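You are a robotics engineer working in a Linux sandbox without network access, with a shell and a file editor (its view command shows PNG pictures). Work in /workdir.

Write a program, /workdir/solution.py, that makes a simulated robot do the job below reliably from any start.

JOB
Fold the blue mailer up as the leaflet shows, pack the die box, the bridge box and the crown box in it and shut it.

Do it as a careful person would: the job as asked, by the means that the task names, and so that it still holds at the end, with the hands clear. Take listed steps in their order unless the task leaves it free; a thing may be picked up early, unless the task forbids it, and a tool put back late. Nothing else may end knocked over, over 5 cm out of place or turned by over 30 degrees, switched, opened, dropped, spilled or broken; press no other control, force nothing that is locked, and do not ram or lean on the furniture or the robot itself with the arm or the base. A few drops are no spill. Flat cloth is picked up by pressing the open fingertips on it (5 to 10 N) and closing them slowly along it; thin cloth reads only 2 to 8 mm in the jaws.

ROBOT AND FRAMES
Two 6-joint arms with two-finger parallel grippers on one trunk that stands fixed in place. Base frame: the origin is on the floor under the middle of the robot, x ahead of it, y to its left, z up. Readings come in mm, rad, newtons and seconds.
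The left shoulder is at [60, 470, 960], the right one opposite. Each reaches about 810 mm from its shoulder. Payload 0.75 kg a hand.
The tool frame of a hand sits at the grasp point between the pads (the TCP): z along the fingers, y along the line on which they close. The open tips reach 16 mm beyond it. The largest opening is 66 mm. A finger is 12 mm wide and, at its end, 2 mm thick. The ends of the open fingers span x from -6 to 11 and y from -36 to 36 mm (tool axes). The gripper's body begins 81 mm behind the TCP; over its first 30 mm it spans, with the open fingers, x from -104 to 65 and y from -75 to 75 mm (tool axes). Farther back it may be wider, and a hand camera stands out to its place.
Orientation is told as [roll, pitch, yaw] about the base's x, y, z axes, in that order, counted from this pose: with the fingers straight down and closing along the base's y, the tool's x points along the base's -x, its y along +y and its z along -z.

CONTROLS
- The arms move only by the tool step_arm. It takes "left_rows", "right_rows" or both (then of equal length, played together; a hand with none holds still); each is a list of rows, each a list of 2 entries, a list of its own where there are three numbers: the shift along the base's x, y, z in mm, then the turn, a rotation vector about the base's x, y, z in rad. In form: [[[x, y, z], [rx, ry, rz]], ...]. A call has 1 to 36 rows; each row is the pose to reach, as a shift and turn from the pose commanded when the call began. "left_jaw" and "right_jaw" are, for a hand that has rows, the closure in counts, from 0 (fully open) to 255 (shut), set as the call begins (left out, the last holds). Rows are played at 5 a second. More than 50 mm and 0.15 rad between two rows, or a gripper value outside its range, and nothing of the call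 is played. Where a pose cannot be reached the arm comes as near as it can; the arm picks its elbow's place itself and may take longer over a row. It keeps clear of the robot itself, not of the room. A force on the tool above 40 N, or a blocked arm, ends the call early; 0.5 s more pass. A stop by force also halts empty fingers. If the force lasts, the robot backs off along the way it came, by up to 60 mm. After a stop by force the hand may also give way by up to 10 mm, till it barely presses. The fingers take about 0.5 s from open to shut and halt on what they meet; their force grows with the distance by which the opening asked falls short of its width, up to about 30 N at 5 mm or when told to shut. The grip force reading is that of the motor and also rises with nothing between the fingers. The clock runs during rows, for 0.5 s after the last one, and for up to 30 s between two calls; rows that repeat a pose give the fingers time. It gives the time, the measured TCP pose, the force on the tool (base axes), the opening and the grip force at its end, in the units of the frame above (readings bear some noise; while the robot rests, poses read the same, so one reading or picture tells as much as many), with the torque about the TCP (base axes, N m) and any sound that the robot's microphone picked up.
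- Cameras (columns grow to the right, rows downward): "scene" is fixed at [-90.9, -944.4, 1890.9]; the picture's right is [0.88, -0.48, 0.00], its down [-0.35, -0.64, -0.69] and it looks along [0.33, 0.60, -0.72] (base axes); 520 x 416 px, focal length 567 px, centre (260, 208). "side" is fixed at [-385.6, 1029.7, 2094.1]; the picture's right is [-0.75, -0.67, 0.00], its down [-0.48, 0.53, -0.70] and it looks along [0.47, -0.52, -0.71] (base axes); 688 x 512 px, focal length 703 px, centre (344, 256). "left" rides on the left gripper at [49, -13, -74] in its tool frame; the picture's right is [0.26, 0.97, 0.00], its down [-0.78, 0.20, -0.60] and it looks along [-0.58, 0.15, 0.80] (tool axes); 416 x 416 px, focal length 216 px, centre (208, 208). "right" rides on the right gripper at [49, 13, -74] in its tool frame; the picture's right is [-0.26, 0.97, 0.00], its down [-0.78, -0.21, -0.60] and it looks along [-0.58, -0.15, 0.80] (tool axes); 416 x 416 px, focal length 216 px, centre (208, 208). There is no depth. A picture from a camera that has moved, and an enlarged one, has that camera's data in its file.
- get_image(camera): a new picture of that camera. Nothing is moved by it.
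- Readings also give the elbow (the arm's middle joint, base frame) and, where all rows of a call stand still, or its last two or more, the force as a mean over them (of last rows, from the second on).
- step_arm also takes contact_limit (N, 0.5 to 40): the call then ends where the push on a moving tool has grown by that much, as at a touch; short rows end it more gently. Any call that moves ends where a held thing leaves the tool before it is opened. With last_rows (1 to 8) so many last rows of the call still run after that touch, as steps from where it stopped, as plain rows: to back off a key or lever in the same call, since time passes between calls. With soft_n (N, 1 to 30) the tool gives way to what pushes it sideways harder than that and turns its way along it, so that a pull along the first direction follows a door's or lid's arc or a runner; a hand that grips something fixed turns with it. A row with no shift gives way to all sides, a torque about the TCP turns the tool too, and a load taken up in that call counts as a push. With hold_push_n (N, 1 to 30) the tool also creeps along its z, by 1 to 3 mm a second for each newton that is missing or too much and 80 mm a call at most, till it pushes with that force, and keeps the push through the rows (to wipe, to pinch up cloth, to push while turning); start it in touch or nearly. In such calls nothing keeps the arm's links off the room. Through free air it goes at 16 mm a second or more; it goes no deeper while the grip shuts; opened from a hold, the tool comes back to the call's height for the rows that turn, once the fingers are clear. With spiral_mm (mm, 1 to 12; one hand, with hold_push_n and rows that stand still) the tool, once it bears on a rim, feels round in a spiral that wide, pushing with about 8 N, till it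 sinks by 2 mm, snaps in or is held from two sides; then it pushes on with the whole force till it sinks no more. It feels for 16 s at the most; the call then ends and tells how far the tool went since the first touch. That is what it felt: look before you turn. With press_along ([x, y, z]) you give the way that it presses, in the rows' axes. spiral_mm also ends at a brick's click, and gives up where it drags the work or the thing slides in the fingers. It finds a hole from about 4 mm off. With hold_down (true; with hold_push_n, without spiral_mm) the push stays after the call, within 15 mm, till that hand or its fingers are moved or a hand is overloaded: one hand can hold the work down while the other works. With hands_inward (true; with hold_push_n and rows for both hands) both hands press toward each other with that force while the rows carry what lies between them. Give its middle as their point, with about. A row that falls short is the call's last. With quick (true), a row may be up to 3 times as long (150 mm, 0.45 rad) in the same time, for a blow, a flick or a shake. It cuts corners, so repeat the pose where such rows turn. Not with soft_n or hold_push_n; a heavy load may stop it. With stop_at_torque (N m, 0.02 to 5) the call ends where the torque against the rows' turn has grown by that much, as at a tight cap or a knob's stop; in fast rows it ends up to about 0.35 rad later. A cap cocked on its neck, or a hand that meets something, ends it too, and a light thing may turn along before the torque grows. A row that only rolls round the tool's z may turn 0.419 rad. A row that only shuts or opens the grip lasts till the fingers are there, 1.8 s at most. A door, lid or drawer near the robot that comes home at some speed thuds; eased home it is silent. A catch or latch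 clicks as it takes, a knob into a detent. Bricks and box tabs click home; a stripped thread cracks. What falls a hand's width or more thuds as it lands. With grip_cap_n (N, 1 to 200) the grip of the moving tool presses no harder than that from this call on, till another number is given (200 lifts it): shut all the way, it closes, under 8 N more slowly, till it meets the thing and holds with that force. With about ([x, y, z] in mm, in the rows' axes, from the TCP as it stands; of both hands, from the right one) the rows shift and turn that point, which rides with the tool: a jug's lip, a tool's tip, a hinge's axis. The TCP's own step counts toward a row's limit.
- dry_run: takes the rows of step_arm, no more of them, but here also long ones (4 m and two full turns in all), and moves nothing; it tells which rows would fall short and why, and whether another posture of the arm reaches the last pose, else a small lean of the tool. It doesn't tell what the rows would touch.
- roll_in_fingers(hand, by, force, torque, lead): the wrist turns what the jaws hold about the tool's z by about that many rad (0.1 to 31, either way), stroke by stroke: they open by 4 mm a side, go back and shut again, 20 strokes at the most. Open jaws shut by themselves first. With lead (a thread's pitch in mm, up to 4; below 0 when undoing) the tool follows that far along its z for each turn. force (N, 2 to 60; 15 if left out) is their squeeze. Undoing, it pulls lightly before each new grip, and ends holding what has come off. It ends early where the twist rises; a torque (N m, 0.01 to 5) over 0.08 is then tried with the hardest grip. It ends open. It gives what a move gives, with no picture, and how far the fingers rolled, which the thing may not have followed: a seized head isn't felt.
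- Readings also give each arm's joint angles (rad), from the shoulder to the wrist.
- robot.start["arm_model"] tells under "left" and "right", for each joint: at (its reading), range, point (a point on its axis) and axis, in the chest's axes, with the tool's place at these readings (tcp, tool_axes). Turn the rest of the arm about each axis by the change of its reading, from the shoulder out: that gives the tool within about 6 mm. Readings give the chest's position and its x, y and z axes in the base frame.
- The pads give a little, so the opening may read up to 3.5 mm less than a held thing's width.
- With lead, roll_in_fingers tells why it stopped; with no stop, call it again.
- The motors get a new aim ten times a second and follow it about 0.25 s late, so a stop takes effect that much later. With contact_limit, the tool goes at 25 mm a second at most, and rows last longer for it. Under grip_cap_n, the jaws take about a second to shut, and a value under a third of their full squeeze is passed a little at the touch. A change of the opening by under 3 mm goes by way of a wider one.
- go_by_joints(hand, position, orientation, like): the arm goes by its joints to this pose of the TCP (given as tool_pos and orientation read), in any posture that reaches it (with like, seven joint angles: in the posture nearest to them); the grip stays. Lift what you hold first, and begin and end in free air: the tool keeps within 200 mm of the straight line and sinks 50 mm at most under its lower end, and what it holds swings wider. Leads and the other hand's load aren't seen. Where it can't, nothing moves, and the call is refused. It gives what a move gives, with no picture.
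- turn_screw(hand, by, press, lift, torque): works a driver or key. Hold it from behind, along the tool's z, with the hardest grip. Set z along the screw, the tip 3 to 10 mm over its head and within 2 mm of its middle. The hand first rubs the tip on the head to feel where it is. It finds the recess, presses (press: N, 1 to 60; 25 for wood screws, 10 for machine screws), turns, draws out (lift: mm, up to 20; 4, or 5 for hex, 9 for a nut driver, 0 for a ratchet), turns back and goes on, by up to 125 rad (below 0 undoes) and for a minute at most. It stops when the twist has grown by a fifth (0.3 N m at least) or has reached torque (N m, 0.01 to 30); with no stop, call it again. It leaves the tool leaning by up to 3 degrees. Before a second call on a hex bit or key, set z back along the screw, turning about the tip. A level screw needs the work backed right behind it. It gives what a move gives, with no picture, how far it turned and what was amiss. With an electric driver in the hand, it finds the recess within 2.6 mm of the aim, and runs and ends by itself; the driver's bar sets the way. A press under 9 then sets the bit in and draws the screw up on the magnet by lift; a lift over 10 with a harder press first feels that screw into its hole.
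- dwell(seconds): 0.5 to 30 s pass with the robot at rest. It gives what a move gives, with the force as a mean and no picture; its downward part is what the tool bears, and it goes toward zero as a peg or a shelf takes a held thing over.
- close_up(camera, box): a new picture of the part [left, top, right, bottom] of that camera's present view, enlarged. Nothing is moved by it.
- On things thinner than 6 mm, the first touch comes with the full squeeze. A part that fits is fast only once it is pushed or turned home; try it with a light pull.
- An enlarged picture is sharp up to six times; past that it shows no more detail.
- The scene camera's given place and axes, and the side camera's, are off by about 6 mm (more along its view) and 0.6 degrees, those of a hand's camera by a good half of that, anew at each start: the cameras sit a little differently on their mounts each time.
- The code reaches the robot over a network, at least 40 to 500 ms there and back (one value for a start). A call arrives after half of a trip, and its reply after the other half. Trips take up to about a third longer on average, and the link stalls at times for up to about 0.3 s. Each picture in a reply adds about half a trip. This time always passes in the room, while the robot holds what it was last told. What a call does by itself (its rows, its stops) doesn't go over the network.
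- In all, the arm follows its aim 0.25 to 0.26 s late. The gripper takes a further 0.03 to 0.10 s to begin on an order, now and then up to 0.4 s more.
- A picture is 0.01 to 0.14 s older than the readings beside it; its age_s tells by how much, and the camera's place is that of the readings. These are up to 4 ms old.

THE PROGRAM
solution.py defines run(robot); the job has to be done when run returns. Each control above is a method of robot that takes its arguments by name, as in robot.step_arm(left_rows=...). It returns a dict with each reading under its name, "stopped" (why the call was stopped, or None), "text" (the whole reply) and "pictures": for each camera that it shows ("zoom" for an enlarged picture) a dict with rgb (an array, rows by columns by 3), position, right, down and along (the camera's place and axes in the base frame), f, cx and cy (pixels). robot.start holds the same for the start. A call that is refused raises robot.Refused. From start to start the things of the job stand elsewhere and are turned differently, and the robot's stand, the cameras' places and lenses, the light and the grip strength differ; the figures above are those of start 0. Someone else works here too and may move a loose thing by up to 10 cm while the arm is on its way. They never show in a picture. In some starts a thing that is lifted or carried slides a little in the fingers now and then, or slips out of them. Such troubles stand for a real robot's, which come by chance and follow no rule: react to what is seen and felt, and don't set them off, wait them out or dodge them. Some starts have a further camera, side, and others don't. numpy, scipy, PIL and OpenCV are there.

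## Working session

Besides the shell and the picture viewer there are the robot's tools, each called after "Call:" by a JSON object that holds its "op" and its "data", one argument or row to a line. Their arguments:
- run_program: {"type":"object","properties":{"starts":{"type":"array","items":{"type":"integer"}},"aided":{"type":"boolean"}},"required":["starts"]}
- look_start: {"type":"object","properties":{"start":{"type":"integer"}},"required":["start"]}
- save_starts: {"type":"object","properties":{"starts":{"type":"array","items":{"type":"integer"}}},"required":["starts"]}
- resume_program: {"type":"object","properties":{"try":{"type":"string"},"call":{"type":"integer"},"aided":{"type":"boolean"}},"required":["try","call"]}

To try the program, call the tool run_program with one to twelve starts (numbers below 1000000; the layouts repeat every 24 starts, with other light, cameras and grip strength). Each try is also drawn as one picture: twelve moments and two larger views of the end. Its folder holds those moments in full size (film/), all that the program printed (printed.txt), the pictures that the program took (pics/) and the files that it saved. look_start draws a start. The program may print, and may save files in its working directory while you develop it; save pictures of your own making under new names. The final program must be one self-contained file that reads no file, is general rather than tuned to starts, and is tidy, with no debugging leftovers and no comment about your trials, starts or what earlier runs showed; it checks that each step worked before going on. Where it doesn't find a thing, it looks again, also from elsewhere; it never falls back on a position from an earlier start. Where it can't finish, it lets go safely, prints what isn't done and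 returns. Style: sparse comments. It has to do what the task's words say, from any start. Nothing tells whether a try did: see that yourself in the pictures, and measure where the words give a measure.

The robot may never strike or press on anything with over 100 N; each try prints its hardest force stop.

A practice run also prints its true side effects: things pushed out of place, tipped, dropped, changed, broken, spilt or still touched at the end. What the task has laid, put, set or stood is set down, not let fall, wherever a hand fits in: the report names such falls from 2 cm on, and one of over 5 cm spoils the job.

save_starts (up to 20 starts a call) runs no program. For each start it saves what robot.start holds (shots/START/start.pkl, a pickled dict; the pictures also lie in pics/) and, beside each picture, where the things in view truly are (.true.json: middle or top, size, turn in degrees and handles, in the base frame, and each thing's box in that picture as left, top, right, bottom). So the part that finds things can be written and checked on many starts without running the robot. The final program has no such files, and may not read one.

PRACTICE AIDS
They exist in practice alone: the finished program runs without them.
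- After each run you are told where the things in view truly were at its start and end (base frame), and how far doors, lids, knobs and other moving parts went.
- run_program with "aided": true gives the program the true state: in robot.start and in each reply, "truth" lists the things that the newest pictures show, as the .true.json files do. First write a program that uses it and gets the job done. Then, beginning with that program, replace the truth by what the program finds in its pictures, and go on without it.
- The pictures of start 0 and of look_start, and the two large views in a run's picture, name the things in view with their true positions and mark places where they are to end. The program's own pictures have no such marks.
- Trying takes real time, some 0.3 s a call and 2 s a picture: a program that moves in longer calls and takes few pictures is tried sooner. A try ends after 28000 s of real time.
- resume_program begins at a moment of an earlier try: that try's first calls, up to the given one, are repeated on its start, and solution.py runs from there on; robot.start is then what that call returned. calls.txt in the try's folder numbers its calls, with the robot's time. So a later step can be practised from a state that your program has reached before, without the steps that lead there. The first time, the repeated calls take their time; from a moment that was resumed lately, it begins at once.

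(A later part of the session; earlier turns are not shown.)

```bash
cd /workdir && cat src/job.py
```

```text
# ---------------------------------------------------------------- reaching
def behind(p, R, push, width):
    """The hand's pose that puts the end of the rear finger, as seen along push, at p."""
    return p + R[:, 1] * np.sign(R[:, 1] @ push) * width / 2, R


def sole(R):
    """How far a fingertip's lowest corner lies under its middle."""
    return (5 * abs(R[2, 0]) + 2.2 * abs(R[2, 1])) * UP


def leaning(arm, push, back=(0,), aside=(0,)):
    """Tool axes that close along push, with their rank: leaning back and to the left by these angles, best first."""
    level = np.cross(UP, push)
    axes = [(abs(a - back[0]) + 0.3 * abs(b - aside[0]), turn(-np.radians(a) * level) @ turn(-np.radians(b) * push)
             @ pointing(bearing(push), 90, roll)) for a in back for b in aside for roll in (90, -90)]
    return [(rank + arm.swing(R), R) for rank, R in axes]


def on_platform(p, R):
    points = hand_points(p, R, OPEN)
    return ((points[:, 0] < 205) & (points[:, 2] < 848)).any()


def flatwise(heading, roll):
    """Tool axes, in a flat panel's axes, with the fingers on both its faces."""
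    return pointing(heading, 0, 90 + roll)


HOLDING = 14
ANY_SIDE = (0, 10, -10, 20, -20, 30, -30, 38, -38)


class Reacher(Watcher):
    things = np.zeros((0, 3))

    def other(self, arm):
        return self.right if arm is self.left else self.left

    def hindrance(self, arm, poses, width, touch=(), alone=False, margin=4, mailer=None):
        """What is in the way of these poses, if anything. The fingers may touch the panels named."""
        if arm.room(poses) < 0:
            return 'the joints'
        other = self.other(arm)
        others = hand_points(*other.aim, other.width)
        mailer = mailer or self.mailer
        card, raised = mailer.cloud(), mailer.cloud(touch)
        raised = raised[raised[:, 2] > TABLE + 5]
        for p, R, *_ in poses:
            body = p + BODY @ R.T
            if body[:, 2].min() < TABLE + 8:
                return 'the table'
            if on_platform(p, R):
                return 'the platform'
            if not alone and min(body_gap(others, p, R), finger_gap(others, p, R, width)) < 22:
                return 'the other hand'
            if body_gap(card, p, R) < margin + 2 or finger_gap(raised, p, R, width) < margin:
                return 'the card'
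            if min(body_gap(self.things, p, R), finger_gap(self.things, p, R, width)) < margin:
                return 'another thing'

    def over(self, arm, p, R, height):
        p = np.r_[p[:2], max(p[2], TABLE + height)]
        while arm.joints(p, R)[2] < arm.LOW[2] + 0.05:
            p = p + 5 * unit((arm.shoulder - p) * [1, 1, 0])
        return p, R

    def travel(self, arm, p, R, width):
        """Up, across by the lowest clear way, and down to the pose."""
        self.let_go(arm, 0)
        for height in (25, 50, 90, 130, 180, 250):
            ends = self.over(arm, *arm.aim, height), self.over(arm, p, R, height)
            a, b = (arm.joints(*end) for end in ends)
            way = [arm.between(a, b, t) for t in np.linspace(0, 1, 14)]
            if not self.hindrance(arm, way, max(width, arm.width), margin=10):
                break
        else:
            print('no clear way', self.hindrance(arm, way, max(width, arm.width), margin=10))
        if abs(width - arm.width) < 3:
            return self.move({arm: [*ends, (p, R)]})
        self.move({arm: [ends[0]]})
        self.move({arm: [ends[1], (p, R)]}, jaws={arm: width})

    def let_go(self, arm, rise=30):
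        p, R = arm.aim
        if arm.force.any() or rise:
            self.move({arm: [(p, R), (p + rise * unit(0.2 * UP - R[:, 2]), R)]})

    def stand_back(self, arm):
        R = pointing(-60 * arm.side, 75)
        self.travel(arm, np.r_[360, self.mailer.p[1] + 270 * arm.side, TABLE + 150], R, arm.width)

    def overlook(self, arm, turned=0):
        """Takes the open hand to where its camera has the whole mailer before it."""
        for distance, dip, heading in itertools.product((220, 270, 330), (85, 70), (75, 95, 55)):
            pose = self.viewpoint(arm, pointing(-(heading + turned) * arm.side, dip), self.mailer.at(0, 10 * arm.side, 30), distance)
            if not self.hindrance(arm, [pose], OPEN, margin=25):
                return self.travel(arm, *pose, OPEN)

    def look(self, arm, moved=None, shift=6):
        """Finds anew how the mailer lies; moved: the angles that some creases are now thought to have."""
        self.mailer = self.mailer.folded(moved or {})
        sigma = unsure(shift, shift / 2, creases=2)
        sigma[[5 + INDEX[name] for name in moved or ()]] = 0.22
        for turned in (0, 30, -30):
            if arm:
                self.overlook(arm, turned)
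            views = [self.fixed_view(name, self.mailer.at(40, 0, 50), 260) for name in self.trusted]
            views += [self.hand_view(hand) for hand in self.arms if hand is arm or not arm]
            for lost in (False, True):
                m, seen = self.mailer.copy(), [copy.copy(view) for view in views]
                if lost:
                    m = locate(m, seen, m.yaw + np.radians(np.arange(-60, 61, 5)))[0]
                estimate(m, seen, sigma)
                self.saw(m, seen)
                if share_found(seen) > 0.4:
                    self.mailer = m
                    return m
        raise Trouble('the mailer was lost from sight')

    def press(self, arm, p, R, force=21):
        self.travel(arm, p + 8 * UP, R, HOLDING)
        self.move({arm: [(p, R), (p, R, -force * UP)]}, speed=40)

    def stances(self, arm, spots):
        """Poses, best first, in which both fingertips press on one of these spots of the flat card."""
        options = []
        for k, spot in enumerate(spots):
            p = self.mailer.at(*spot, CARD / 2)
            if arm.force.any() and np.linalg.norm(p - arm.p) < 15:
                options.append((-9, arm.aim))
            for aside, dip, roll in itertools.product((-40, -20, 0, 20, 40), range(35, 91, 5), (0, -70, 70)):
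                R = pointing(bearing(p - arm.shoulder) + aside, dip, roll)
                if arm.room([(p, R)]) > 0 and not on_platform(p - 30 * UP, R):
                    rank = 6 * k + abs(aside) / 5 + abs(dip - 65) / 3 + abs(roll) / 7
                    options.append((rank, (p + sole(R) + abs(R[2, 1]) * HOLDING / 2 * UP, R)))
        return [pose for _, pose in sorted(options, key=lambda option: option[0])
                if not self.hindrance(arm, [pose], HOLDING, alone=True)]

    def hold(self, arm, spots):
        for stance in self.stances(arm, spots):
            if not self.hindrance(arm, [stance], HOLDING, margin=8):
                return self.press(arm, *stance, force=10)
        raise NoWay('there is no place to hold the mailer down')

    def arrange(self, arm, options, plan, width, moved, spots):
        """Takes the best option whose plan (hand poses, the mailer's states) is clear and leaves the other hand room.

        That hand is put to press on one of the spots, or stands back if there are none; with None it stays."""
        other, clear = self.other(arm), {}
        stances = functools.cache(lambda: self.stances(other, spots) if spots else [other.aim if spots is None else None])
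        options = [option for _, option in sorted(options, key=lambda option: option[0])]

        def work(option):
            poses, states = plan(option)
            why = arm.room(poses) < 0 and 'the joints'
            for pose, m in zip(poses, states):
                why = why or self.hindrance(arm, [pose], width, moved, alone=True, mailer=m)
            self.why(why, poses)
            card = np.vstack([m.cloud() for m in states])[::2]
            return not why and (card[card[:, 2] > TABLE + 6], np.vstack([hand_points(*pose[:2], width) for pose in poses]))

        def gap(pose, card, hand):
            return min(min(body_gap(points, *pose), finger_gap(points, *pose, HOLDING)) + bonus
                       for points, bonus in ((card, 99 if spots is None else 18), (hand, 0)))

        for need in (35, 22):
            for k, option in enumerate(options):
                if k not in clear:
                    clear[k] = work(option)
                for stance in stances() if clear[k] else ():
                    if stance is None:
                        if gap(other.aim, *clear[k]) < 60:
                            self.stand_back(other)
                        self.let_go(other, 30 * other.force.any())
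                        return option
                    if gap(stance, *clear[k]) > need:
                        self.chosen(arm, plan(option)[0], stance, gap(stance, *clear[k]))
                        if spots and not (other.force.any() and np.allclose(stance[0], other.aim[0])):
                            if body_gap(hand_points(*arm.aim, arm.width), stance[0] + 40 * UP, stance[1]) < 70:
                                self.stand_back(arm)
                            self.press(other, *stance)
                        return option
        raise NoWay(f'the hands cannot get at the {moved[0]}')


# ---------------------------------------------------------------- folding
HANDLE = 'back_ear', 1


class Folder(Reacher):
    def unpinch(self, arm, width=30, away=30):
        self.grip(arm, width)
        p, R = arm.aim
        self.move({arm: [self.over(arm, p - away * R[:, 2], R, p[2] - TABLE + 0.8 * away)]}, speed=100)

    def take(self, arm, name, spots, headings, states, holds=(), touch=(), width=36):
        """Pinches a panel at one of these spots; gives the poses that carry it through these states of the mailer.

        headings: ways that the fingers may point in the flat panel, best first."""
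        def plan(option):
            spot, grasp = option
            poses = [(m.on(name, *spot), m.frames()[0][INDEX[name]] @ grasp) for m in states]
            line = spot - np.arange(80)[:, None] * grasp[:2, 2]
            depth = np.any([_inside(INDEX[n], line, 0.1) for n in (name, *touch)], 0).sum()
            edge, R = self.mailer.on(name, *line[depth - 1]), poses[0][1]
            return [(edge + k * R[:, 2], R) for k in (-9, 0.6 * depth)] + poses, [self.mailer] * 2 + states

        options = [(10 * i + 4 * k + arm.swing(plan((spot, grasp))[0][0][1]), (spot, grasp))
                   for i, spot in enumerate(spots) for k, heading in enumerate(headings)
                   for grasp in (flatwise(heading, 0), flatwise(heading, 180))]
        before, first, *poses = plan(self.arrange(arm, options, plan, 6, [name, *touch], holds))[0]
        self.travel(arm, *before, width)
        self.move({arm: [first, poses[0]]}, speed=70)
        self.settle(arm, within=2)
        self.grip(arm, 0)
        if arm.width < 0.7:
            raise Trouble(f'the pinch missed the {name}')
        return [(*pose, m) for pose, m in zip(poses, states)]

    def carry(self, arm, steps, speed=80):
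        self.move({arm: [(p, R) for p, R, _ in steps]}, speed=speed)
        self.mailer = steps[-1][2].copy()
        self.probe_all(arm, self.mailer)

    def between(self, start, end, steps):
        """States of the mailer on the way from some crease angles to others."""
        return [self.mailer.folded({name: start.get(name, self.mailer[name]) * (1 - t) + end[name] * t for name in end})
                for t in np.linspace(0, 1, steps + 1)]

    def slide(self, m, x, y, yaw):
        """States of the mailer on the way to another place."""
        states, spin = [], (yaw - m.yaw + np.pi) % (2 * np.pi) - np.pi
        for t, up in ((0, 0), (0.05, 2), (0.5, 2), (1, 2), (1, 0)):
            states.append(m.copy())
            states[-1].p, states[-1].R = m.p + np.r_[t * ([x, y] - m.p[:2]), up], turn(t * spin * UP) @ m.R
        return states

    def shift(self, arm, *place):
        """Slides the blank to this place by its ear."""
        self.carry(arm, self.take(arm, HANDLE, [(95, 115)], (-90, -75, -105, -60, -120), self.slide(self.mailer, *place)))
        self.unpinch(arm)

    def twist_ear(self, arm, s, holds):
        ear = 'front_ear', s
        states = self.between({'front': 88}, {'front': 88, ear: 158}, 8)
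        steps = self.take(arm, ear, [(-100, 123 * s)], (0, -15 * s, 15 * s), states, holds, ['front'], width=26)
        self.carry(arm, steps)
        self.carry(arm, steps[:3:-1])
        self.unpinch(arm, 16, 35)

    def hook(self, arm, s, holds):
        """Pinches a side by its inner wall, bends that over into a hook and then lifts the outer wall with it."""
        inner, top, outer = ('inner', s), ('top', s), ('outer', s)

        def bent(rise, total):
            return {outer: rise, top: 0.6 * total, inner: 0.4 * total}

        for total in range(150, 70, -10):
            rise = min(92, 0.47 * total + 26)
            states = self.between({}, bent(4, total), 4) + self.between(bent(4, total), bent(rise, total + 4 - rise), 5)[1:]
            states.append(self.mailer.folded(bent(0.51 * rise, 0.5 * total)))
            try:
                steps = self.take(arm, inner, [(0, 205 * s)], [-90 * s + k for k in ANY_SIDE], states, holds,
                                  [top, ('front_ear', s), ('back_ear', s)])
            except NoWay:
                continue
            print('hook', total, rise)
            for part in (steps[:5], steps[5:-1], steps[-1:]):
                self.carry(arm, part, 60)
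            return self.unpinch(arm)
        raise NoWay('the side wall is out of reach')

    def by_handle(self, arm, states_for, tilts, headings, holds):
        """Pinches the left back ear for states_for(the ear's angle, a tilt)."""
        for tilt in tilts:
            for angle in (62, 50, 40):
                try:
                    return self.take(arm, HANDLE, [(99, 116)], headings, states_for(angle, tilt), holds)
                except NoWay:
                    pass
        raise NoWay('the back ear is out of reach')

    def break_front(self, arm):
        """Tips the blank up over its front wall, which the other hand keeps on the table."""
        def states(ear, most):
            return [self.mailer.folded({HANDLE: ear}).tipped('front', most * t / 4) for t in range(5)]

        steps = self.by_handle(arm, states, (64, 56), (-120, -110, -130, -100), [(-100, -55), (-105, -70), (-95, -35)])
        self.carry(arm, steps)
        self.let_go(self.other(arm), 55)
        self.carry(arm, steps[::-1])
        self.unpinch(arm)

    def break_right(self, arm):
        """Tips the blank up over its right side; the table turns the back ear and the wing up with it."""
        def states(ear, most):
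            return [self.mailer.folded({HANDLE: ear, 'back': -min(3, tip / 5), ('back_ear', -1): tip + 2, ('wing', -1): 0.85 * tip})
                    .tipped(('outer', -1), tip) for tip in most * np.arange(5) / 4]

        steps = self.by_handle(arm, states, (64, 57, 50), (-90, -75, -105, -60), [(25, -112), (25, -120), (15, -125), (25, -132)])
        self.carry(arm, steps + steps[::-1])
        self.unpinch(arm)

    def push_ear(self, arm, ear):
        """Pushes a standing back ear round against its wall with the shut fingers."""
        m, s = self.mailer, ear[1]
        angles = np.r_[m[ear] - 16, np.linspace(m[ear], 178, 8)]
        rim = EDGES[EDGES[:, 0] == INDEX[ear], 1:3]

        def plan(R):
            poses = []
            for angle in angles:
                axes, origin = (part[INDEX[ear]] for part in m.folded({ear: angle}).frames())
                p = origin + axes @ [97, 122 * s, -CARD / 2 - 3]
                while finger_gap(origin + rim @ axes[:, :2].T, p, R, 0) < 1.5:
                    p = p - axes[:, 2]
                poses.append((p, R))
            return poses, [m.folded({ear: max(a, m[ear])}) for a in angles]

        ahead = np.degrees(m.yaw)
        options = [(abs(k - 65) + abs(dip - 33) + abs(roll) / 20, pointing(ahead - s * k, dip, roll))
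                   for k in (45, 55, 65, 75) for dip in (22, 28, 35, 45) for roll in (0, 45, -45, 90, -90)]
        poses = plan(self.arrange(arm, options, plan, 0, [ear, 'back'], None))[0]
        p, R = poses[0]
        self.travel(arm, p - 35 * R[:, 2], R, 0)
        for part in (poses[:5], poses[5:] + poses[-1:]):
            self.move({arm: part}, speed=60)
            self.probe_all(arm, m)
        self.move({arm: poses[:5:-1] + [(poses[6][0] - 70 * R[:, 2], R)]}, speed=80)

    def bar(self, arm, s, width=14):
        """Draws the front ear upright with the side of the fingers, and stays lying across both ears of this side."""
        m, ears = self.mailer, [('front_ear', s), ('back_ear', s)]
        angles = np.linspace(m['front'], 91, 4)

        def plan(R):
            down, ahead = (R[:, k] * np.sign(R[:, k] @ way) for k, way in ((0, -UP), (1, -m.R[:, 0])))
            keel = -24 * R[:, 2] + 13.6 * down + (width / 2 + 2.4) * ahead
            poses = [(m.folded({'front': a}).on(ears[0], -108, 129 * s) - keel, R) for a in angles]
            return [(poses[0][0] + 14 * UP, R)] + poses, [m.folded({'front': a}) for a in (angles[0], *angles)]

        ahead = np.degrees(m.yaw)
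        options = [(abs(k - 86) + abs(dip - 22) + roll / 20, pointing(ahead - s * k, dip, roll))
                   for k in (90, 82, 74, 66) for dip in (17, 22, 28, 34) for roll in (0, 180)]
        above, *poses = plan(self.arrange(arm, options, plan, width, ears, None))[0]
        self.travel(arm, *above, width)
        self.settle(arm)
        self.probe_all(arm, m)
        self.move({arm: [poses[0], (poses[0][0] - UP, above[1], -3 * UP)]}, speed=30)
        self.probe_all(arm, m)
        self.move({arm: [(p - UP, R, -3 * UP) for p, R in poses]}, speed=25)
        self.probe_all(arm, m)
        p, R = poses[-1]
        self.move({arm: [(p - UP, R, 2 * m.R[:, 0] - 5 * UP), (p - UP, R, -8 * UP)]}, speed=20, rest=1)
        self.probe_all(arm, m)
        m['front'] = 90

    def break_back(self, arm, holds, *place):
        """Works the back crease by the ear and slides the mailer on; the other hand keeps it from tipping back."""
        def states(ear, most):
            up = self.between({HANDLE: ear}, {'back': most, HANDLE: ear}, 6)
            return up + up[5:3:-1] + self.slide(up[3], *place)

        self.carry(arm, self.by_handle(arm, states, (84, 76, 68), (-105, -95, -115, -85), ()))
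        self.hold(self.other(arm), holds)
        self.unpinch(arm)

    def raise_back(self, arm):
        """Pinches the lid and holds the back wall nearly up; gives the step that stands it upright."""
        states = self.between({}, {'back': 78, 'lid': 7}, 4) + [self.mailer.folded({'back': 88, 'lid': 7})]
        steps = self.take(arm, 'lid', [(180, 72), (195, 72)], (-120, -130, -110, -100), states, None, [('wing', 1)])
        self.stand_back(self.other(arm))
        self.carry(arm, steps[:-1])
        self.move({arm: [(*arm.aim, -3 * UP)]})
        return steps[-1]

    def scoop(self, arm, s, holds, width=58):
        """Gets one finger under a side's raised edge and pushes the side upright."""
        m, inward = self.mailer, -s * self.mailer.R[:, 1]
        inner, outer = ('inner', s), ('outer', s)
        edge = m.on(inner, 0, 223.2 * s, -CARD / 2)
        states = self.between({outer: m[outer] + 2}, {outer: 88}, 7)

        def plan(R):
            low = np.r_[edge[:2], max(TABLE + 2, edge[2] - 22)]
            under = (edge[2] - low[2]) * np.tan(np.arcsin(R[:, 2] @ inward / np.hypot(R[:, 2] @ inward, R[2, 2])) - 0.1)
            tips = [low - 12 * inward, low + (under + 2) * inward]
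            tips += [state.on(inner, 0, (223.2 - min(under + 3 * k, 24)) * s, -CARD / 2) for k, state in enumerate(states)]
            return [behind(tip + sole(R), R, inward, width) for tip in tips], [m, m] + states

        options = leaning(arm, inward, (45, 40, 35), ANY_SIDE)
        poses = plan(self.arrange(arm, options, plan, width, self.family(outer), holds))[0]
        self.travel(arm, *poses[0], width)
        self.settle(arm)
        for a, b in ((1, 2), (2, 5), (5, None)):
            self.move({arm: poses[a:b]}, speed=60)
            self.probe(b, arm, outer, width)
        self.move({arm: poses[:5:-1] + [(poses[6][0] - 50 * poses[6][1][:, 2], poses[6][1])]}, speed=100)

    def roll(self, arm, s, holds, width=58):
        """Pushes a hooked side over the ears with the leading finger, till the hand straddles the wall."""
        m, inward = self.mailer, -s * self.mailer.R[:, 1]
        inner, top, outer = ('inner', s), ('top', s), ('outer', s)
        bent = m[top] + m[inner]
        way = [(m[outer] + t * (86 - m[outer]), bent + t * (88 - bent)) for t in (0, 0, 0.2, 0.4, 0.6, 0.8, 1)]
        way += [(87, total) for total in (100, 115, 130)]
        states = [m.folded({outer: a, top: m[top] + (total - bent) / 2, inner: m[inner] + (total - bent) / 2}) for a, total in way]

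        def plan(R):
            poses = []
            for k, state in enumerate(states):
                lean = turn(np.radians(np.interp(k, (3, 7), (12, 0))) * np.cross(inward, UP)) @ R
                tip, edge = (state.on(inner, -6, v * s, -CARD / 2) for v in (203, 223))
                face = unit(lean[:, 2] - 0.43 * inward)
                tip = min(tip, edge + 20 * face, key=lambda p: p @ inward)
                poses.append(behind(tip - (2 + 12 * (k == 0)) * inward, lean, -inward, width))
            poses.append((m.at(-6, s * (HALF_V - 3.5), 27), R))
            return poses, states + states[-1:]

        options = leaning(arm, inward, (2, 5, 8), [s * -k for k in (12, 18, 6, 25, 0, 32)])
        poses = plan(self.arrange(arm, options, plan, width, [inner, top, outer, ('front_ear', s), ('back_ear', s)], holds))[0]
        print(np.array([m.local(p + R[:, 1] * np.sign(R[:, 1] @ inward) * width / 2)[1:] * [-s, 1] + [HALF_V, 0] for p, R in poses]).round().tolist())
        self.travel(arm, *poses[0], width)
        for a, b in ((1, 5), (5, 7), (7, 9), (9, None)):
            self.move({arm: poses[a:b]}, speed=60)
            self.peek(f'roll{b}', hands=[arm], keep=True)
        self.grip(arm, 17)
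        self.peek('loose', hands=[arm], keep=True)

    def arc(self, name, u, v, degrees, w=0.0):
        """Where a point of the flat blank would be with that panel's crease at this angle."""
        return self.mailer.folded({name: degrees}).on(name, u, v, w)

    def outward(self, name):
        return self.mailer.R @ np.cross(UP, AXIS[INDEX[name]])

    def family(self, name):
        return [n for n, moves in zip(NAMES, MOVES[:, INDEX[name]]) if moves]

    def lift_edge(self, arm, name, u, v, back, spots, width=OPEN, force=6):
        """Presses one fingertip against a flat panel's edge and carries that up by friction."""
        out = self.outward(name)

        def at(R, angle, away=0.0, up=0.0):
            return behind(self.arc(name, u, v, angle) + sole(R) + away * out + up * UP, R, -out, width)

        def plan(R):
            return [at(R, 0, 8, -1), at(R, 30), at(R, 60)], [self.mailer.folded({name: a}) for a in (0, 30, 60)]

        R = self.arrange(arm, leaning(arm, -out, back, ANY_SIDE), plan, width, self.family(name), spots)
        push = unit((self.other(arm).p - self.mailer.at(u, v, 0)) * [1, 1, 0])
        self.travel(arm, *at(R, 0, 6, 7), width)
        self.settle(arm)
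        self.move({arm: [(*at(R, 0, 6, -1.5), -2.5 * UP)]}, speed=30)
        self.probe('touch', arm, name, width)
        ramp = ((3, 0.15), (0, 0.3), (-2, 0.45), (-2, 0.45), (-1, 0.65), (0, 0.85), (0, 1))
        self.move({arm: [(*at(R, 0, away, -1.5), share * force * push - 2.5 * UP) for away, share in ramp]}, speed=30)
        self.probe('in', arm, name, width)
        self.move({arm: [(*at(R, 0, 0, -1), force * push - UP)] + [(*at(R, a), force * push) for a in (0, 3, 10)]}, speed=12)
        self.probe(10, arm, name, width)
        if (arm.p - arm.aim[0]) @ out < -12:
            return self.let_go(arm)
        for group in (((14, 1), (18, 1), (22, 1)), ((27, 1), (33, 0.9)), ((40, 0.8), (48, 0.6), (56, 0.4))):
            self.move({arm: [(*at(R, a), share * force * push) for a, share in group]}, speed=25)
            self.probe(group[-1][0], arm, name, width)
        self.move({arm: [at(R, 58), at(R, 56, 12, 12), at(R, 56, 30, 12)]}, speed=60)

    def sweep(self, arm, name, u, v, back, spots, most=176, width=30, depth=22, stays=False):
        """Pushes a raised panel over by its edge with one finger behind it, and lets it come back."""
        out = self.outward(name)
        hinge = self.mailer.on(name, *np.where(AXIS[INDEX[name]][:2], (u, v), PIVOT[INDEX[name]][:2]))
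        start = max(3, self.mailer[name] - 12)

        def at(R, angle, away=0.0, up=0.0):
            along = unit(R[:, 2] - np.cross(UP, out) * (R[:, 2] @ np.cross(UP, out)))
            inward = unit(hinge - self.arc(name, u, v, angle))
            p = self.arc(name, u, v, angle, -CARD / 2) + depth * (along if along @ out > inward @ out else inward)
            p[2] = max(p[2], TABLE + 1.5)
            return behind(p + sole(R) + away * out + up * UP, R, -out, width)

        def plan(R):
            angles = np.linspace(start, most, 5)
            return [at(R, a, 8 * (a == start)) for a in angles], [self.mailer.folded({name: a}) for a in angles]

        R = self.arrange(arm, leaning(arm, -out, back, ANY_SIDE), plan, width, self.family(name), spots)
        self.travel(arm, *at(R, start, 8), width)
        for group in np.array_split(np.r_[np.arange(start, most, 12), most, most], 3):
            self.move({arm: [at(R, a) for a in group]}, speed=70)
            self.probe(group[-1], arm, name, width)
        if stays:
            return self.move({arm: [at(R, most, 6), at(R, most, 6, 45)]}, speed=60)
        self.move({arm: [at(R, a) for a in np.linspace(most, 0.45 * most, 6)] + [at(R, 0.42 * most, 5, 35)]}, speed=80)
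```

```bash
cd /workdir && cat src/head.py src/model.py src/arm.py
```

```text
import copy
import functools
import itertools

import cv2
import numpy as np
from scipy.optimize import least_squares
from scipy.spatial.distance import cdist
from scipy.spatial.transform import Rotation

UP = np.array([0, 0, 1.0])


class Trouble(Exception):
    """A step that could not be done."""


class NoWay(Trouble):
    """A step for which no clear poses were found."""


def turn(vector):
    return Rotation.from_rotvec(vector).as_matrix()


def rotvec(R):
    return Rotation.from_matrix(R).as_rotvec()


def unit(v):
    v = np.asarray(v, float)
    return v / np.linalg.norm(v)


def cos(degrees):
    return np.cos(np.radians(degrees))


def sin(degrees):
    return np.sin(np.radians(degrees))


# ---------------------------------------------------------------- the mailer
# Mailer axes: u toward the lid, v to the left, w up from the card's middle plane.
TABLE = 740.0
CARD = 3.0
HALF_U, HALF_V, WALL = 56.5, 88.25, 65.0


def _mirror(half):
    return half + [(u, -v) for u, v in reversed(half)]


def _arc(u, v, r, a0, a1, n):
    return [(u + r * np.cos(a), v + r * np.sin(a)) for a in np.radians(np.linspace(a0, a1, n))]


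def _panels():
    """name: (parent, a point on the crease, direction away from it, outline)"""
    ear = [(59.9, 85), (59.9, 133.7), (63.5, 137.3), (103.3, 137.3), (117.2, 113.1), (119.7, 85)]
    wing = [(125.0, 76.7), (126.5, 86.6), (129.9, 96.5), (135.8, 105.8), (144.8, 114.5), (156.4, 124),
            (169.7, 133.4), (204.5, 133.4), (225.0, 76.7)]
    out = {
        'base': (None, (0, 0), (1, 0), _mirror([(-HALF_U, HALF_V), (HALF_U, HALF_V)])),
        'front': ('base', (-HALF_U, 0), (-1, 0), _mirror([(-121.5, 86), (-HALF_U, 86)])),
        'back': ('base', (HALF_U, 0), (1, 0), _mirror([(HALF_U, 86), (121.5, 86)])),
        'lid': ('back', (121.5, 0), (1, 0), _mirror([(121.5, 78), (231.3, 78)])),
        'tuck': ('lid', (231.3, 0), (1, 0), _mirror([(231.3, 72.7)] + _arc(268.5, 50.7, 22, 90, 0, 5))),
    }
    for s in (1, -1):
        def side(points, su=1):
            return [(su * u, s * v) for u, v in points]
        out['front_ear', s] = ('front', (0, 85 * s), (0, s), side(ear, -1))
        out['back_ear', s] = ('back', (0, 85 * s), (0, s), side(ear))
        out['wing', s] = ('lid', (0, 76.7 * s), (0, s), side(wing))
        out['outer', s] = ('base', (0, HALF_V * s), (0, s),
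                           side([(-58, HALF_V), (-58, 153.25), (58, 153.25), (58, HALF_V)]))
        out['top', s] = (('outer', s), (0, 153.25 * s), (0, s),
                         side([(-53.8, 153.25), (-53.8, 160.25), (53.8, 160.25), (53.8, 153.25)]))
        out['inner', s] = (('top', s), (0, 160.25 * s), (0, s),
                           side([(-53.8, 160.25), (-50.8, 223.2), (50.8, 223.2), (53.8, 160.25)]))
    return out


PANELS = _panels()
NAMES = list(PANELS)
INDEX = {n: i for i, n in enumerate(NAMES)}
PARENT = [INDEX.get(PANELS[n][0], -1) for n in NAMES]
PIVOT = np.array([[*PANELS[n][1], 0] for n in NAMES], float)
AXIS = np.cross([[*PANELS[n][2], 0] for n in NAMES], [0, 0, 1.0])
OUTLINE = [np.array(PANELS[n][3], float) for n in NAMES]
MOVES = np.eye(len(NAMES), dtype=bool)
for _i in range(1, len(NAMES)):
    MOVES[_i] |= MOVES[PARENT[_i]]


def _inside(i, uv, margin=0.0):
    """Which of these points of the flat blank lie in panel i, grown by margin."""
    a = OUTLINE[i]
    e = np.roll(a, -1, 0) - a
    n = np.column_stack([e[:, 1], -e[:, 0]]) / np.linalg.norm(e, axis=1)[:, None]
    n *= np.sign(((a - a.mean(0)) * n).sum(1))[:, None]
    return (uv @ n.T - (a * n).sum(1) < margin).all(-1)


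def _edge_samples(step=4.0):
    """Rows of panel, u, v, outward normal, and the crease that the edge lies on (0 for a cut edge)."""
    rows = []

    def add(i, a, b, centre, sign=1):
        a, b = np.asarray(a, float), np.asarray(b, float)
        length = np.linalg.norm(b - a)
        n = np.array([b[1] - a[1], a[0] - b[0]]) / length
        n *= sign * np.sign(n @ (a - centre))
        count = max(1, int(length / step))
        for t in (np.arange(count) + 0.5) / count:
            p = a + t * (b - a)
            crease = 0
            for j in range(len(NAMES)):
                if sign > 0 and (PARENT[j] == i or PARENT[i] == j) and _inside(j, (p + 0.7 * n)[None])[0]:
                    crease = max(i, j)
            notch = NAMES[i] == 'front' and p[0] < -121 and abs(p[1]) < 12
            tab = abs(p[1]) > 223 and 17 < abs(p[0]) < 42
            if not notch and not tab:
                rows.append([i, *p, *n, crease])

    for i, poly in enumerate(OUTLINE):
        for a, b in zip(poly, np.roll(poly, -1, 0)):
            add(i, a, b, poly.mean(0))
    for su in (1, -1):
        for sv in (1, -1):
            slot = np.array([(18, 79), (41.6, 79), (41.6, 83.3), (18, 83.3)]) * [su, sv]
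            for a, b in zip(slot, np.roll(slot, -1, 0)):
                add(0, a, b, slot.mean(0), -1)
    notch = _arc(-121.5, 0, 10.5, -75, 75, 6)
    for a, b in zip(notch, notch[1:]):
        add(INDEX['front'], a, b, np.array([-121.5, 0]), -1)
    return np.array(rows)


EDGES = _edge_samples()
_grid = np.mgrid[-120:292:9, -220:224:9].reshape(2, -1).T
SURFACE = [np.vstack([_grid[_inside(i, _grid)], EDGES[EDGES[:, 0] == i, 1:3]]) for i in range(len(NAMES))]


class Mailer:
    """The mailer's pose and the angles of its creases."""

    def __init__(self, x, y, yaw):
        self.p = np.array([x, y, TABLE + CARD / 2])
        self.R = turn([0, 0, yaw])
        self.angle = np.zeros(len(NAMES))

    def copy(self):
        return copy.deepcopy(self)

    def __getitem__(self, name):
        return np.degrees(self.angle[INDEX[name]])

    def __setitem__(self, name, degrees):
        self.angle[INDEX[name]] = np.radians(degrees)

    @property
    def yaw(self):
        return np.arctan2(self.R[1, 0], self.R[0, 0])

    def at(self, u, v, w):
        return self.p + self.R @ [u, v, w]

    def local(self, point):
        return (point - self.p) @ self.R

    def frames(self):
        Rs, ps = [self.R], [self.p]
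        folds = Rotation.from_rotvec(AXIS * self.angle[:, None]).as_matrix()
        for i in range(1, len(NAMES)):
            R = Rs[PARENT[i]] @ folds[i]
            ps.append(ps[PARENT[i]] + (Rs[PARENT[i]] - R) @ PIVOT[i])
            Rs.append(R)
        return np.array(Rs), np.array(ps)

    def on(self, name, u, v, w=0.0):
        """Where a point of the flat blank now is."""
        Rs, ps = self.frames()
        return ps[INDEX[name]] + Rs[INDEX[name]] @ [u, v, w]

    def folded(self, angles):
        other = self.copy()
        for name, degrees in angles.items():
            other[name] = degrees
        return other

    def tipped(self, name, degrees):
        """Folded at this panel's crease, with the panel staying where it is."""
        other = self.folded({name: degrees})
        (R0, p0), (R1, p1) = ([part[INDEX[name]] for part in m.frames()] for m in (self, other))
        other.R, other.p = R0 @ R1.T @ self.R, p0 + R0 @ R1.T @ (self.p - p1)
        return other

    def cloud(self, without=()):
        """Points all over the card."""
        return np.vstack([p + uv[:0 if name in without else None] @ R[:, :2].T
                          for name, uv, R, p in zip(NAMES, SURFACE, *self.frames())])
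# ---------------------------------------------------------------- the arms
TOOL_DOWN = np.diag([-1.0, 1, -1])
TIP = np.array([3.2, 0, 16.0])
OPEN = 66.0


def _spin(axis, a):
    c, s = np.cos(a), np.sin(a)
    return np.array({'x': [[1, 0, 0], [0, c, -s], [0, s, c]], 'y': [[c, 0, s], [0, 1, 0], [-s, 0, c]],
                     'z': [[c, -s, 0], [s, c, 0], [0, 0, 1]]}[axis])


def pointing(heading, dip=90, roll=0):
    """Tool axes with the fingers at this heading and dip; without roll they close level, across the heading."""
    heading, dip, roll = np.radians([heading, dip, roll])
    return _spin('z', heading) @ _spin('y', dip - np.pi / 2) @ TOOL_DOWN @ _spin('z', roll)


# The hand's body as blocks (low and high corner), from the fingertips: slide rail, both cameras, wrist.
BLOCKS = np.array([((-22, -78, -127), (22, 78, -97)), ((22, -20, -110), (62, 20, -82)),
                   ((-108, -22, -161), (-30, 22, -116)), ((-30, -30, -230), (30, 30, -127))], float)
BODY = np.array([(x, y, z) for low, high in BLOCKS
                 for x in np.linspace(low[0], high[0], 3) for y in np.linspace(low[1], high[1], 2 + int(high[1] / 20))
                 for z in np.linspace(low[2], high[2], 2 + int((high[2] - low[2]) / 40))])


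def hand_points(p, R, width):
    fingers = [(x * (5 + 0.345 * d), s * (width / 2 + y), -d) for d in (0, 15, 30, 50, 70)
               for x in (-1, 1) for s in (1, -1) for y in (0.1 * d, 2.2 + 0.43 * d)]
    return p + np.vstack([BODY, fingers]) @ R.T


def body_gap(points, p, R):
    local = ((points - p) @ R)[:, None]
    return np.sqrt((np.maximum(np.maximum(BLOCKS[:, 0] - local, local - BLOCKS[:, 1]), 0) ** 2).sum(2).min(initial=1e6))


def finger_gap(points, p, R, width):
    x, y, z = ((points - p) @ R).T
    d, y = np.clip(-z, 0, 72), np.abs(y) - width / 2
    outside = [np.abs(x) - 5 - 0.345 * d, np.maximum(0.1 * d - y, y - 2.2 - 0.43 * d), np.maximum(z, -97 - z)]
    return np.sqrt((np.maximum(outside, 0) ** 2).sum(0).min(initial=1e6))


class Arm:
    """One arm. Joints: azimuth, shoulder, elbow, forearm roll, wrist pitch, wrist roll.

    Its poses are those of the point midway between the fingertips, corrected by the calibration."""
    LOW = np.array([-3.0, -1.7, 0.55, -2.95, 0.25, -2.95])
    HIGH = np.array([3.0, 1.2, 3.0, 2.95, 2.1, 2.95])
    STIFFNESS = np.array([43, 265, 227, 10.4, 37, 10.4])
    UPPER, FORE, HAND = 305.94, 300.0, 199.7
    BEND = np.arctan2(60, 300)
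    FLANGE = np.array([[0, 0, 1.0], [0, 1, 0], [-1, 0, 0]])

    def __init__(self, name, start):
        self.name, self.side = name, 1 if name == 'left' else -1
        self.shoulder = np.array(start['chest position']) + [60, 470 * self.side, 0]
        self.offset, self.mount = np.zeros(6), np.zeros(6)
        self.read(start)
        self.restart(self.tool(self.q))

    def read(self, reply):
        s = -self.side
        self.q = np.array(reply[self.name + '_joint angles'])[[0, 1, 3, 4, 5, 6]] * [s, 1, 1, s, 1, s]
        self.width = reply[self.name + '_grip_width']
        self.told = (np.array(reply[self.name + '_tool_pos']),
                     Rotation.from_euler('xyz', reply[self.name + '_orientation']).as_matrix() @ TOOL_DOWN)

    def restart(self, sent):
        self.sent, self.goal = sent, self.q.copy()
        self.way, self.trim, self.force = np.zeros(6), np.zeros(6), np.zeros(3)

    def chain(self, q):
        """Elbow, wrist and the tool's axes."""
        R = _spin('z', q[0])
        elbow = self.shoulder + R @ _spin('y', q[1] + self.BEND)[:, 2] * self.UPPER
        R = R @ _spin('y', q[1] + q[2] - np.pi / 2)
        return elbow, elbow + R[:, 0] * self.FORE, R @ _spin('x', q[3]) @ _spin('y', q[4]) @ _spin('x', q[5]) @ self.FLANGE

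    def tool(self, q):
        _, wrist, R = self.chain(q)
        return wrist + R[:, 2] * self.HAND, R

    def pose(self, q):
        p, R = self.tool(q + self.offset)
        return p + R @ TIP, R

    @property
    def p(self):
        return self.pose(self.q)[0]

    @property
    def R(self):
        return self.pose(self.q)[1]

    @property
    def aim(self):
        return self.pose(self.goal)

    def swing(self, R):
        return np.linalg.norm(rotvec(R @ self.aim[1].T))

    def joints(self, p, R):
        d = p - R @ TIP - R[:, 2] * self.HAND - self.shoulder
        a, b, reach = self.UPPER, self.FORE, np.linalg.norm(d)
        lift = np.arccos(np.clip((a * a + reach * reach - b * b) / (2 * a * reach), -1, 1))
        bend = np.arccos(np.clip((reach * reach - a * a - b * b) / (2 * a * b), -1, 1))
        q = [np.arctan2(d[1], d[0]), np.arctan2(np.hypot(d[0], d[1]), d[2]) - lift - self.BEND, bend + self.BEND]
        W = (_spin('z', q[0]) @ _spin('y', q[1] + q[2] - np.pi / 2)).T @ R @ self.FLANGE.T
        wrist = [np.arctan2(W[1, 0], -W[2, 0]), np.arccos(np.clip(W[0, 0], -1, 1)), np.arctan2(W[0, 1], W[0, 2])]
        return np.array(q + wrist) - self.offset

    def room(self, poses):
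        """How far, in rad, these poses in a row stay from the joints' limits."""
        q = np.unwrap([self.joints(*pose[:2]) for pose in poses], axis=0)
        return min((q - self.LOW).min(), (self.HIGH - q).min())

    def torque(self, q, force):
        here = self.pose(q)[0]
        return np.array([(self.pose(q + 1e-3 * e)[0] - here) @ force for e in np.eye(6)])

    def command(self, q, force):
        """Takes q as the next goal; gives the pose to ask for, allowing for sag, friction and a force to exert."""
        elbow, wrist, R = self.chain(q)
        out = np.array([np.cos(q[0]), np.sin(q[0]), 0])
        upper, fore, hand = (elbow - self.shoulder) @ out, (wrist - elbow) @ out, R[:, 2] @ out
        sag = np.array([0, 0.0564 * upper + 0.0386 * fore + 2.84 * hand, 0.0273 * fore + 2 * hand, 0, 0, 0])
        sag[3:5] = 5 * np.hypot(*R[:2, 2]) * np.array([0, np.cos(q[3])])
        friction = np.array([5.4, 0.5 + 0.53 * abs(sag[1]), 6.9, 2.5, 2.2, 5.0])
        spring = self.torque(q, force) / self.STIFFNESS if force.any() else 0
        self.way = np.clip(self.way + (q - self.goal) / 0.0015, -1, 1)
        self.trim *= np.exp(-np.abs(q - self.goal) / 0.15)
        self.goal, self.force = q, force
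        return self.tool(q + (self.way * friction - sag) / 1000 + spring + self.trim)

    def between(self, a, b, t):
        """The pose at share t of the way between two sets of joint angles."""
        (p0, R0), (p1, R1) = self.pose(a), self.pose(b)
        if np.abs(b - a)[3:].max() < 0.8:
            R = turn(t * rotvec(R1 @ R0.T)) @ R0
        else:
            R = self.pose(a + t * (b - a))[1]
        return p0 + t * (p1 - p0), R

    def balls(self):
        elbow, wrist, _ = self.chain(self.q + self.offset)
        hand = hand_points(self.p, self.R, self.width)
        links = np.vstack([np.linspace(self.shoulder, elbow, 10), np.linspace(elbow, wrist, 10)])
        return [(links, 75), (hand[:len(BODY)], 30), (hand[len(BODY):], 16)]

    def camera(self, picture):
        """Where the hand's camera is said to sit, in tool axes."""
        p, R = self.told
        axes = np.column_stack([picture['right'], picture['down'], picture['along']])
        return (np.array(picture['position']) - p) @ R, Rotation.from_matrix(R.T @ axes).as_matrix()


def counts(width):
    return int(np.interp(width, [0, 0.5, 4, 14, 25, 45, 56, OPEN], [255, 250, 240, 200, 160, 80, 40, 0]))


class Body:
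    """Both arms, moved along fingertip poses (place, axes) or (place, axes, force to exert)."""

    def __init__(self, robot):
        self.robot = robot
        self.left, self.right = self.arms = [Arm(name, robot.start) for name in ('left', 'right')]

    def call(self, control, **arguments):
        reply = getattr(self.robot, control)(**arguments)
        if 'left_tool_pos' in reply:
            for arm in self.arms:
                arm.read(reply)
        return reply

    def jump(self, arm, p, R):
        """Goes by the joints, in free air; afterwards the commanded pose is known for sure."""
        q = arm.joints(p, R)
        p, R = arm.tool(q)
        s = -arm.side
        self.call('go_by_joints', hand=arm.name, position=p.tolist(), like=np.insert(q * [s, 1, 1, s, 1, s], 2, 0).tolist(),
                  orientation=Rotation.from_matrix(R @ TOOL_DOWN).as_euler('xyz').tolist())
        arm.restart((p, R))

    def move(self, paths, speed=140, jaws=None, rest=0, **options):
        """paths: for each arm a list of poses; the arms go through theirs in step. jaws: openings in mm."""
        plans = {arm: [] for arm in paths}
        for k in range(max(map(len, paths.values()))):
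            legs, rows = {}, 1
            for arm, path in paths.items():
                p, R, *force = path[min(k, len(path) - 1)]
                q0, f0 = plans[arm][-1] if plans[arm] else (arm.goal, arm.force)
                q = arm.joints(np.asarray(p, float), R)
                if np.linalg.norm(arm.pose(q)[0] - p) > 3:
                    raise Trouble(f'the {arm.name} arm cannot reach {np.round(p)}')
                legs[arm] = q0, q, f0, np.array(force[0] if force else np.zeros(3), float)
                probes = [arm.between(q0, q, t) for t in np.linspace(0, 1, 5)]
                swing = 4 * max(np.linalg.norm(rotvec(b[1] @ a[1].T)) for a, b in zip(probes, probes[1:]))
                rows = max(rows, swing / min(0.115, speed / 700), np.linalg.norm(p - probes[0][0]) / (speed / 5),
                           np.linalg.norm(legs[arm][3] - f0) / 4)
            rows = int(np.ceil(rows))
            for arm, (q0, q, f0, f) in legs.items():
                plans[arm] += [(arm.joints(*arm.between(q0, q, t)), f0 + t * (f - f0)) for t in np.arange(1, rows + 1) / rows]
        poses = {arm: [arm.command(*step) for step in plan + plan[-1:] * rest] for arm, plan in plans.items()}
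        options.update({arm.name + '_jaw': counts(width) for arm, width in (jaws or {}).items()})
        self.play(poses, options)

    def play(self, poses, options):
        def gap(a, b):
            return max(np.linalg.norm(a[0] - b[0]) / 48, np.linalg.norm(rotvec(a[1] @ b[1].T)) / 0.145)

        while any(poses.values()):
            rows, last = {arm: [] for arm in poses}, {arm: arm.sent for arm in poses}
            for _ in range(36):
                if not any(poses.values()) or any(r and np.linalg.norm(r[-1][1]) > 2.8 for r in rows.values()):
                    break
                share = 1 / np.ceil(max(gap(poses[arm][0], last[arm]) for arm in poses) + 1e-9)
                for arm in poses:
                    (p0, R0), (p, R) = last[arm], poses[arm].pop(0) if share == 1 else poses[arm][0]
                    p, R = last[arm] = p0 + share * (p - p0), turn(share * rotvec(R @ R0.T)) @ R0
                    rows[arm].append([(p - arm.sent[0]).tolist(), rotvec(R @ arm.sent[1].T).tolist()])
            reply = self.call('step_arm', **{arm.name + '_rows': rows[arm] for arm in rows}, **options)
            short = [key for key in reply if 'out of reach' in key or 'short' in key]
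            for arm in poses:
                arm.sent = last[arm]
            if reply['stopped'] or short:
                for arm in poses:
                    arm.restart(arm.told)
                raise Trouble(f"a move was cut short: {reply['stopped'] or short[0]}")

    def settle(self, *arms, within=1.2):
        """Works off what the joints still lack of their goals."""
        for _ in range(3):
            poses = {}
            for arm in arms:
                if np.linalg.norm(arm.p - arm.aim[0]) > within:
                    lack = arm.goal - arm.q
                    off = np.abs(lack) > 0.0012
                    onward = np.sign(lack) * arm.way > 0.5
                    arm.trim += np.clip(lack, -0.03, 0.03) * (off & onward)
                    arm.way = np.where(off, np.sign(lack), arm.way)
                    poses[arm] = [arm.command(arm.goal, arm.force)]
            if not poses:
                break
            self.play(poses, {})

    def grip(self, arm, width, **options):
        self.move({arm: [(*arm.aim, arm.force)]}, jaws={arm: width}, rest=1, **options)
```

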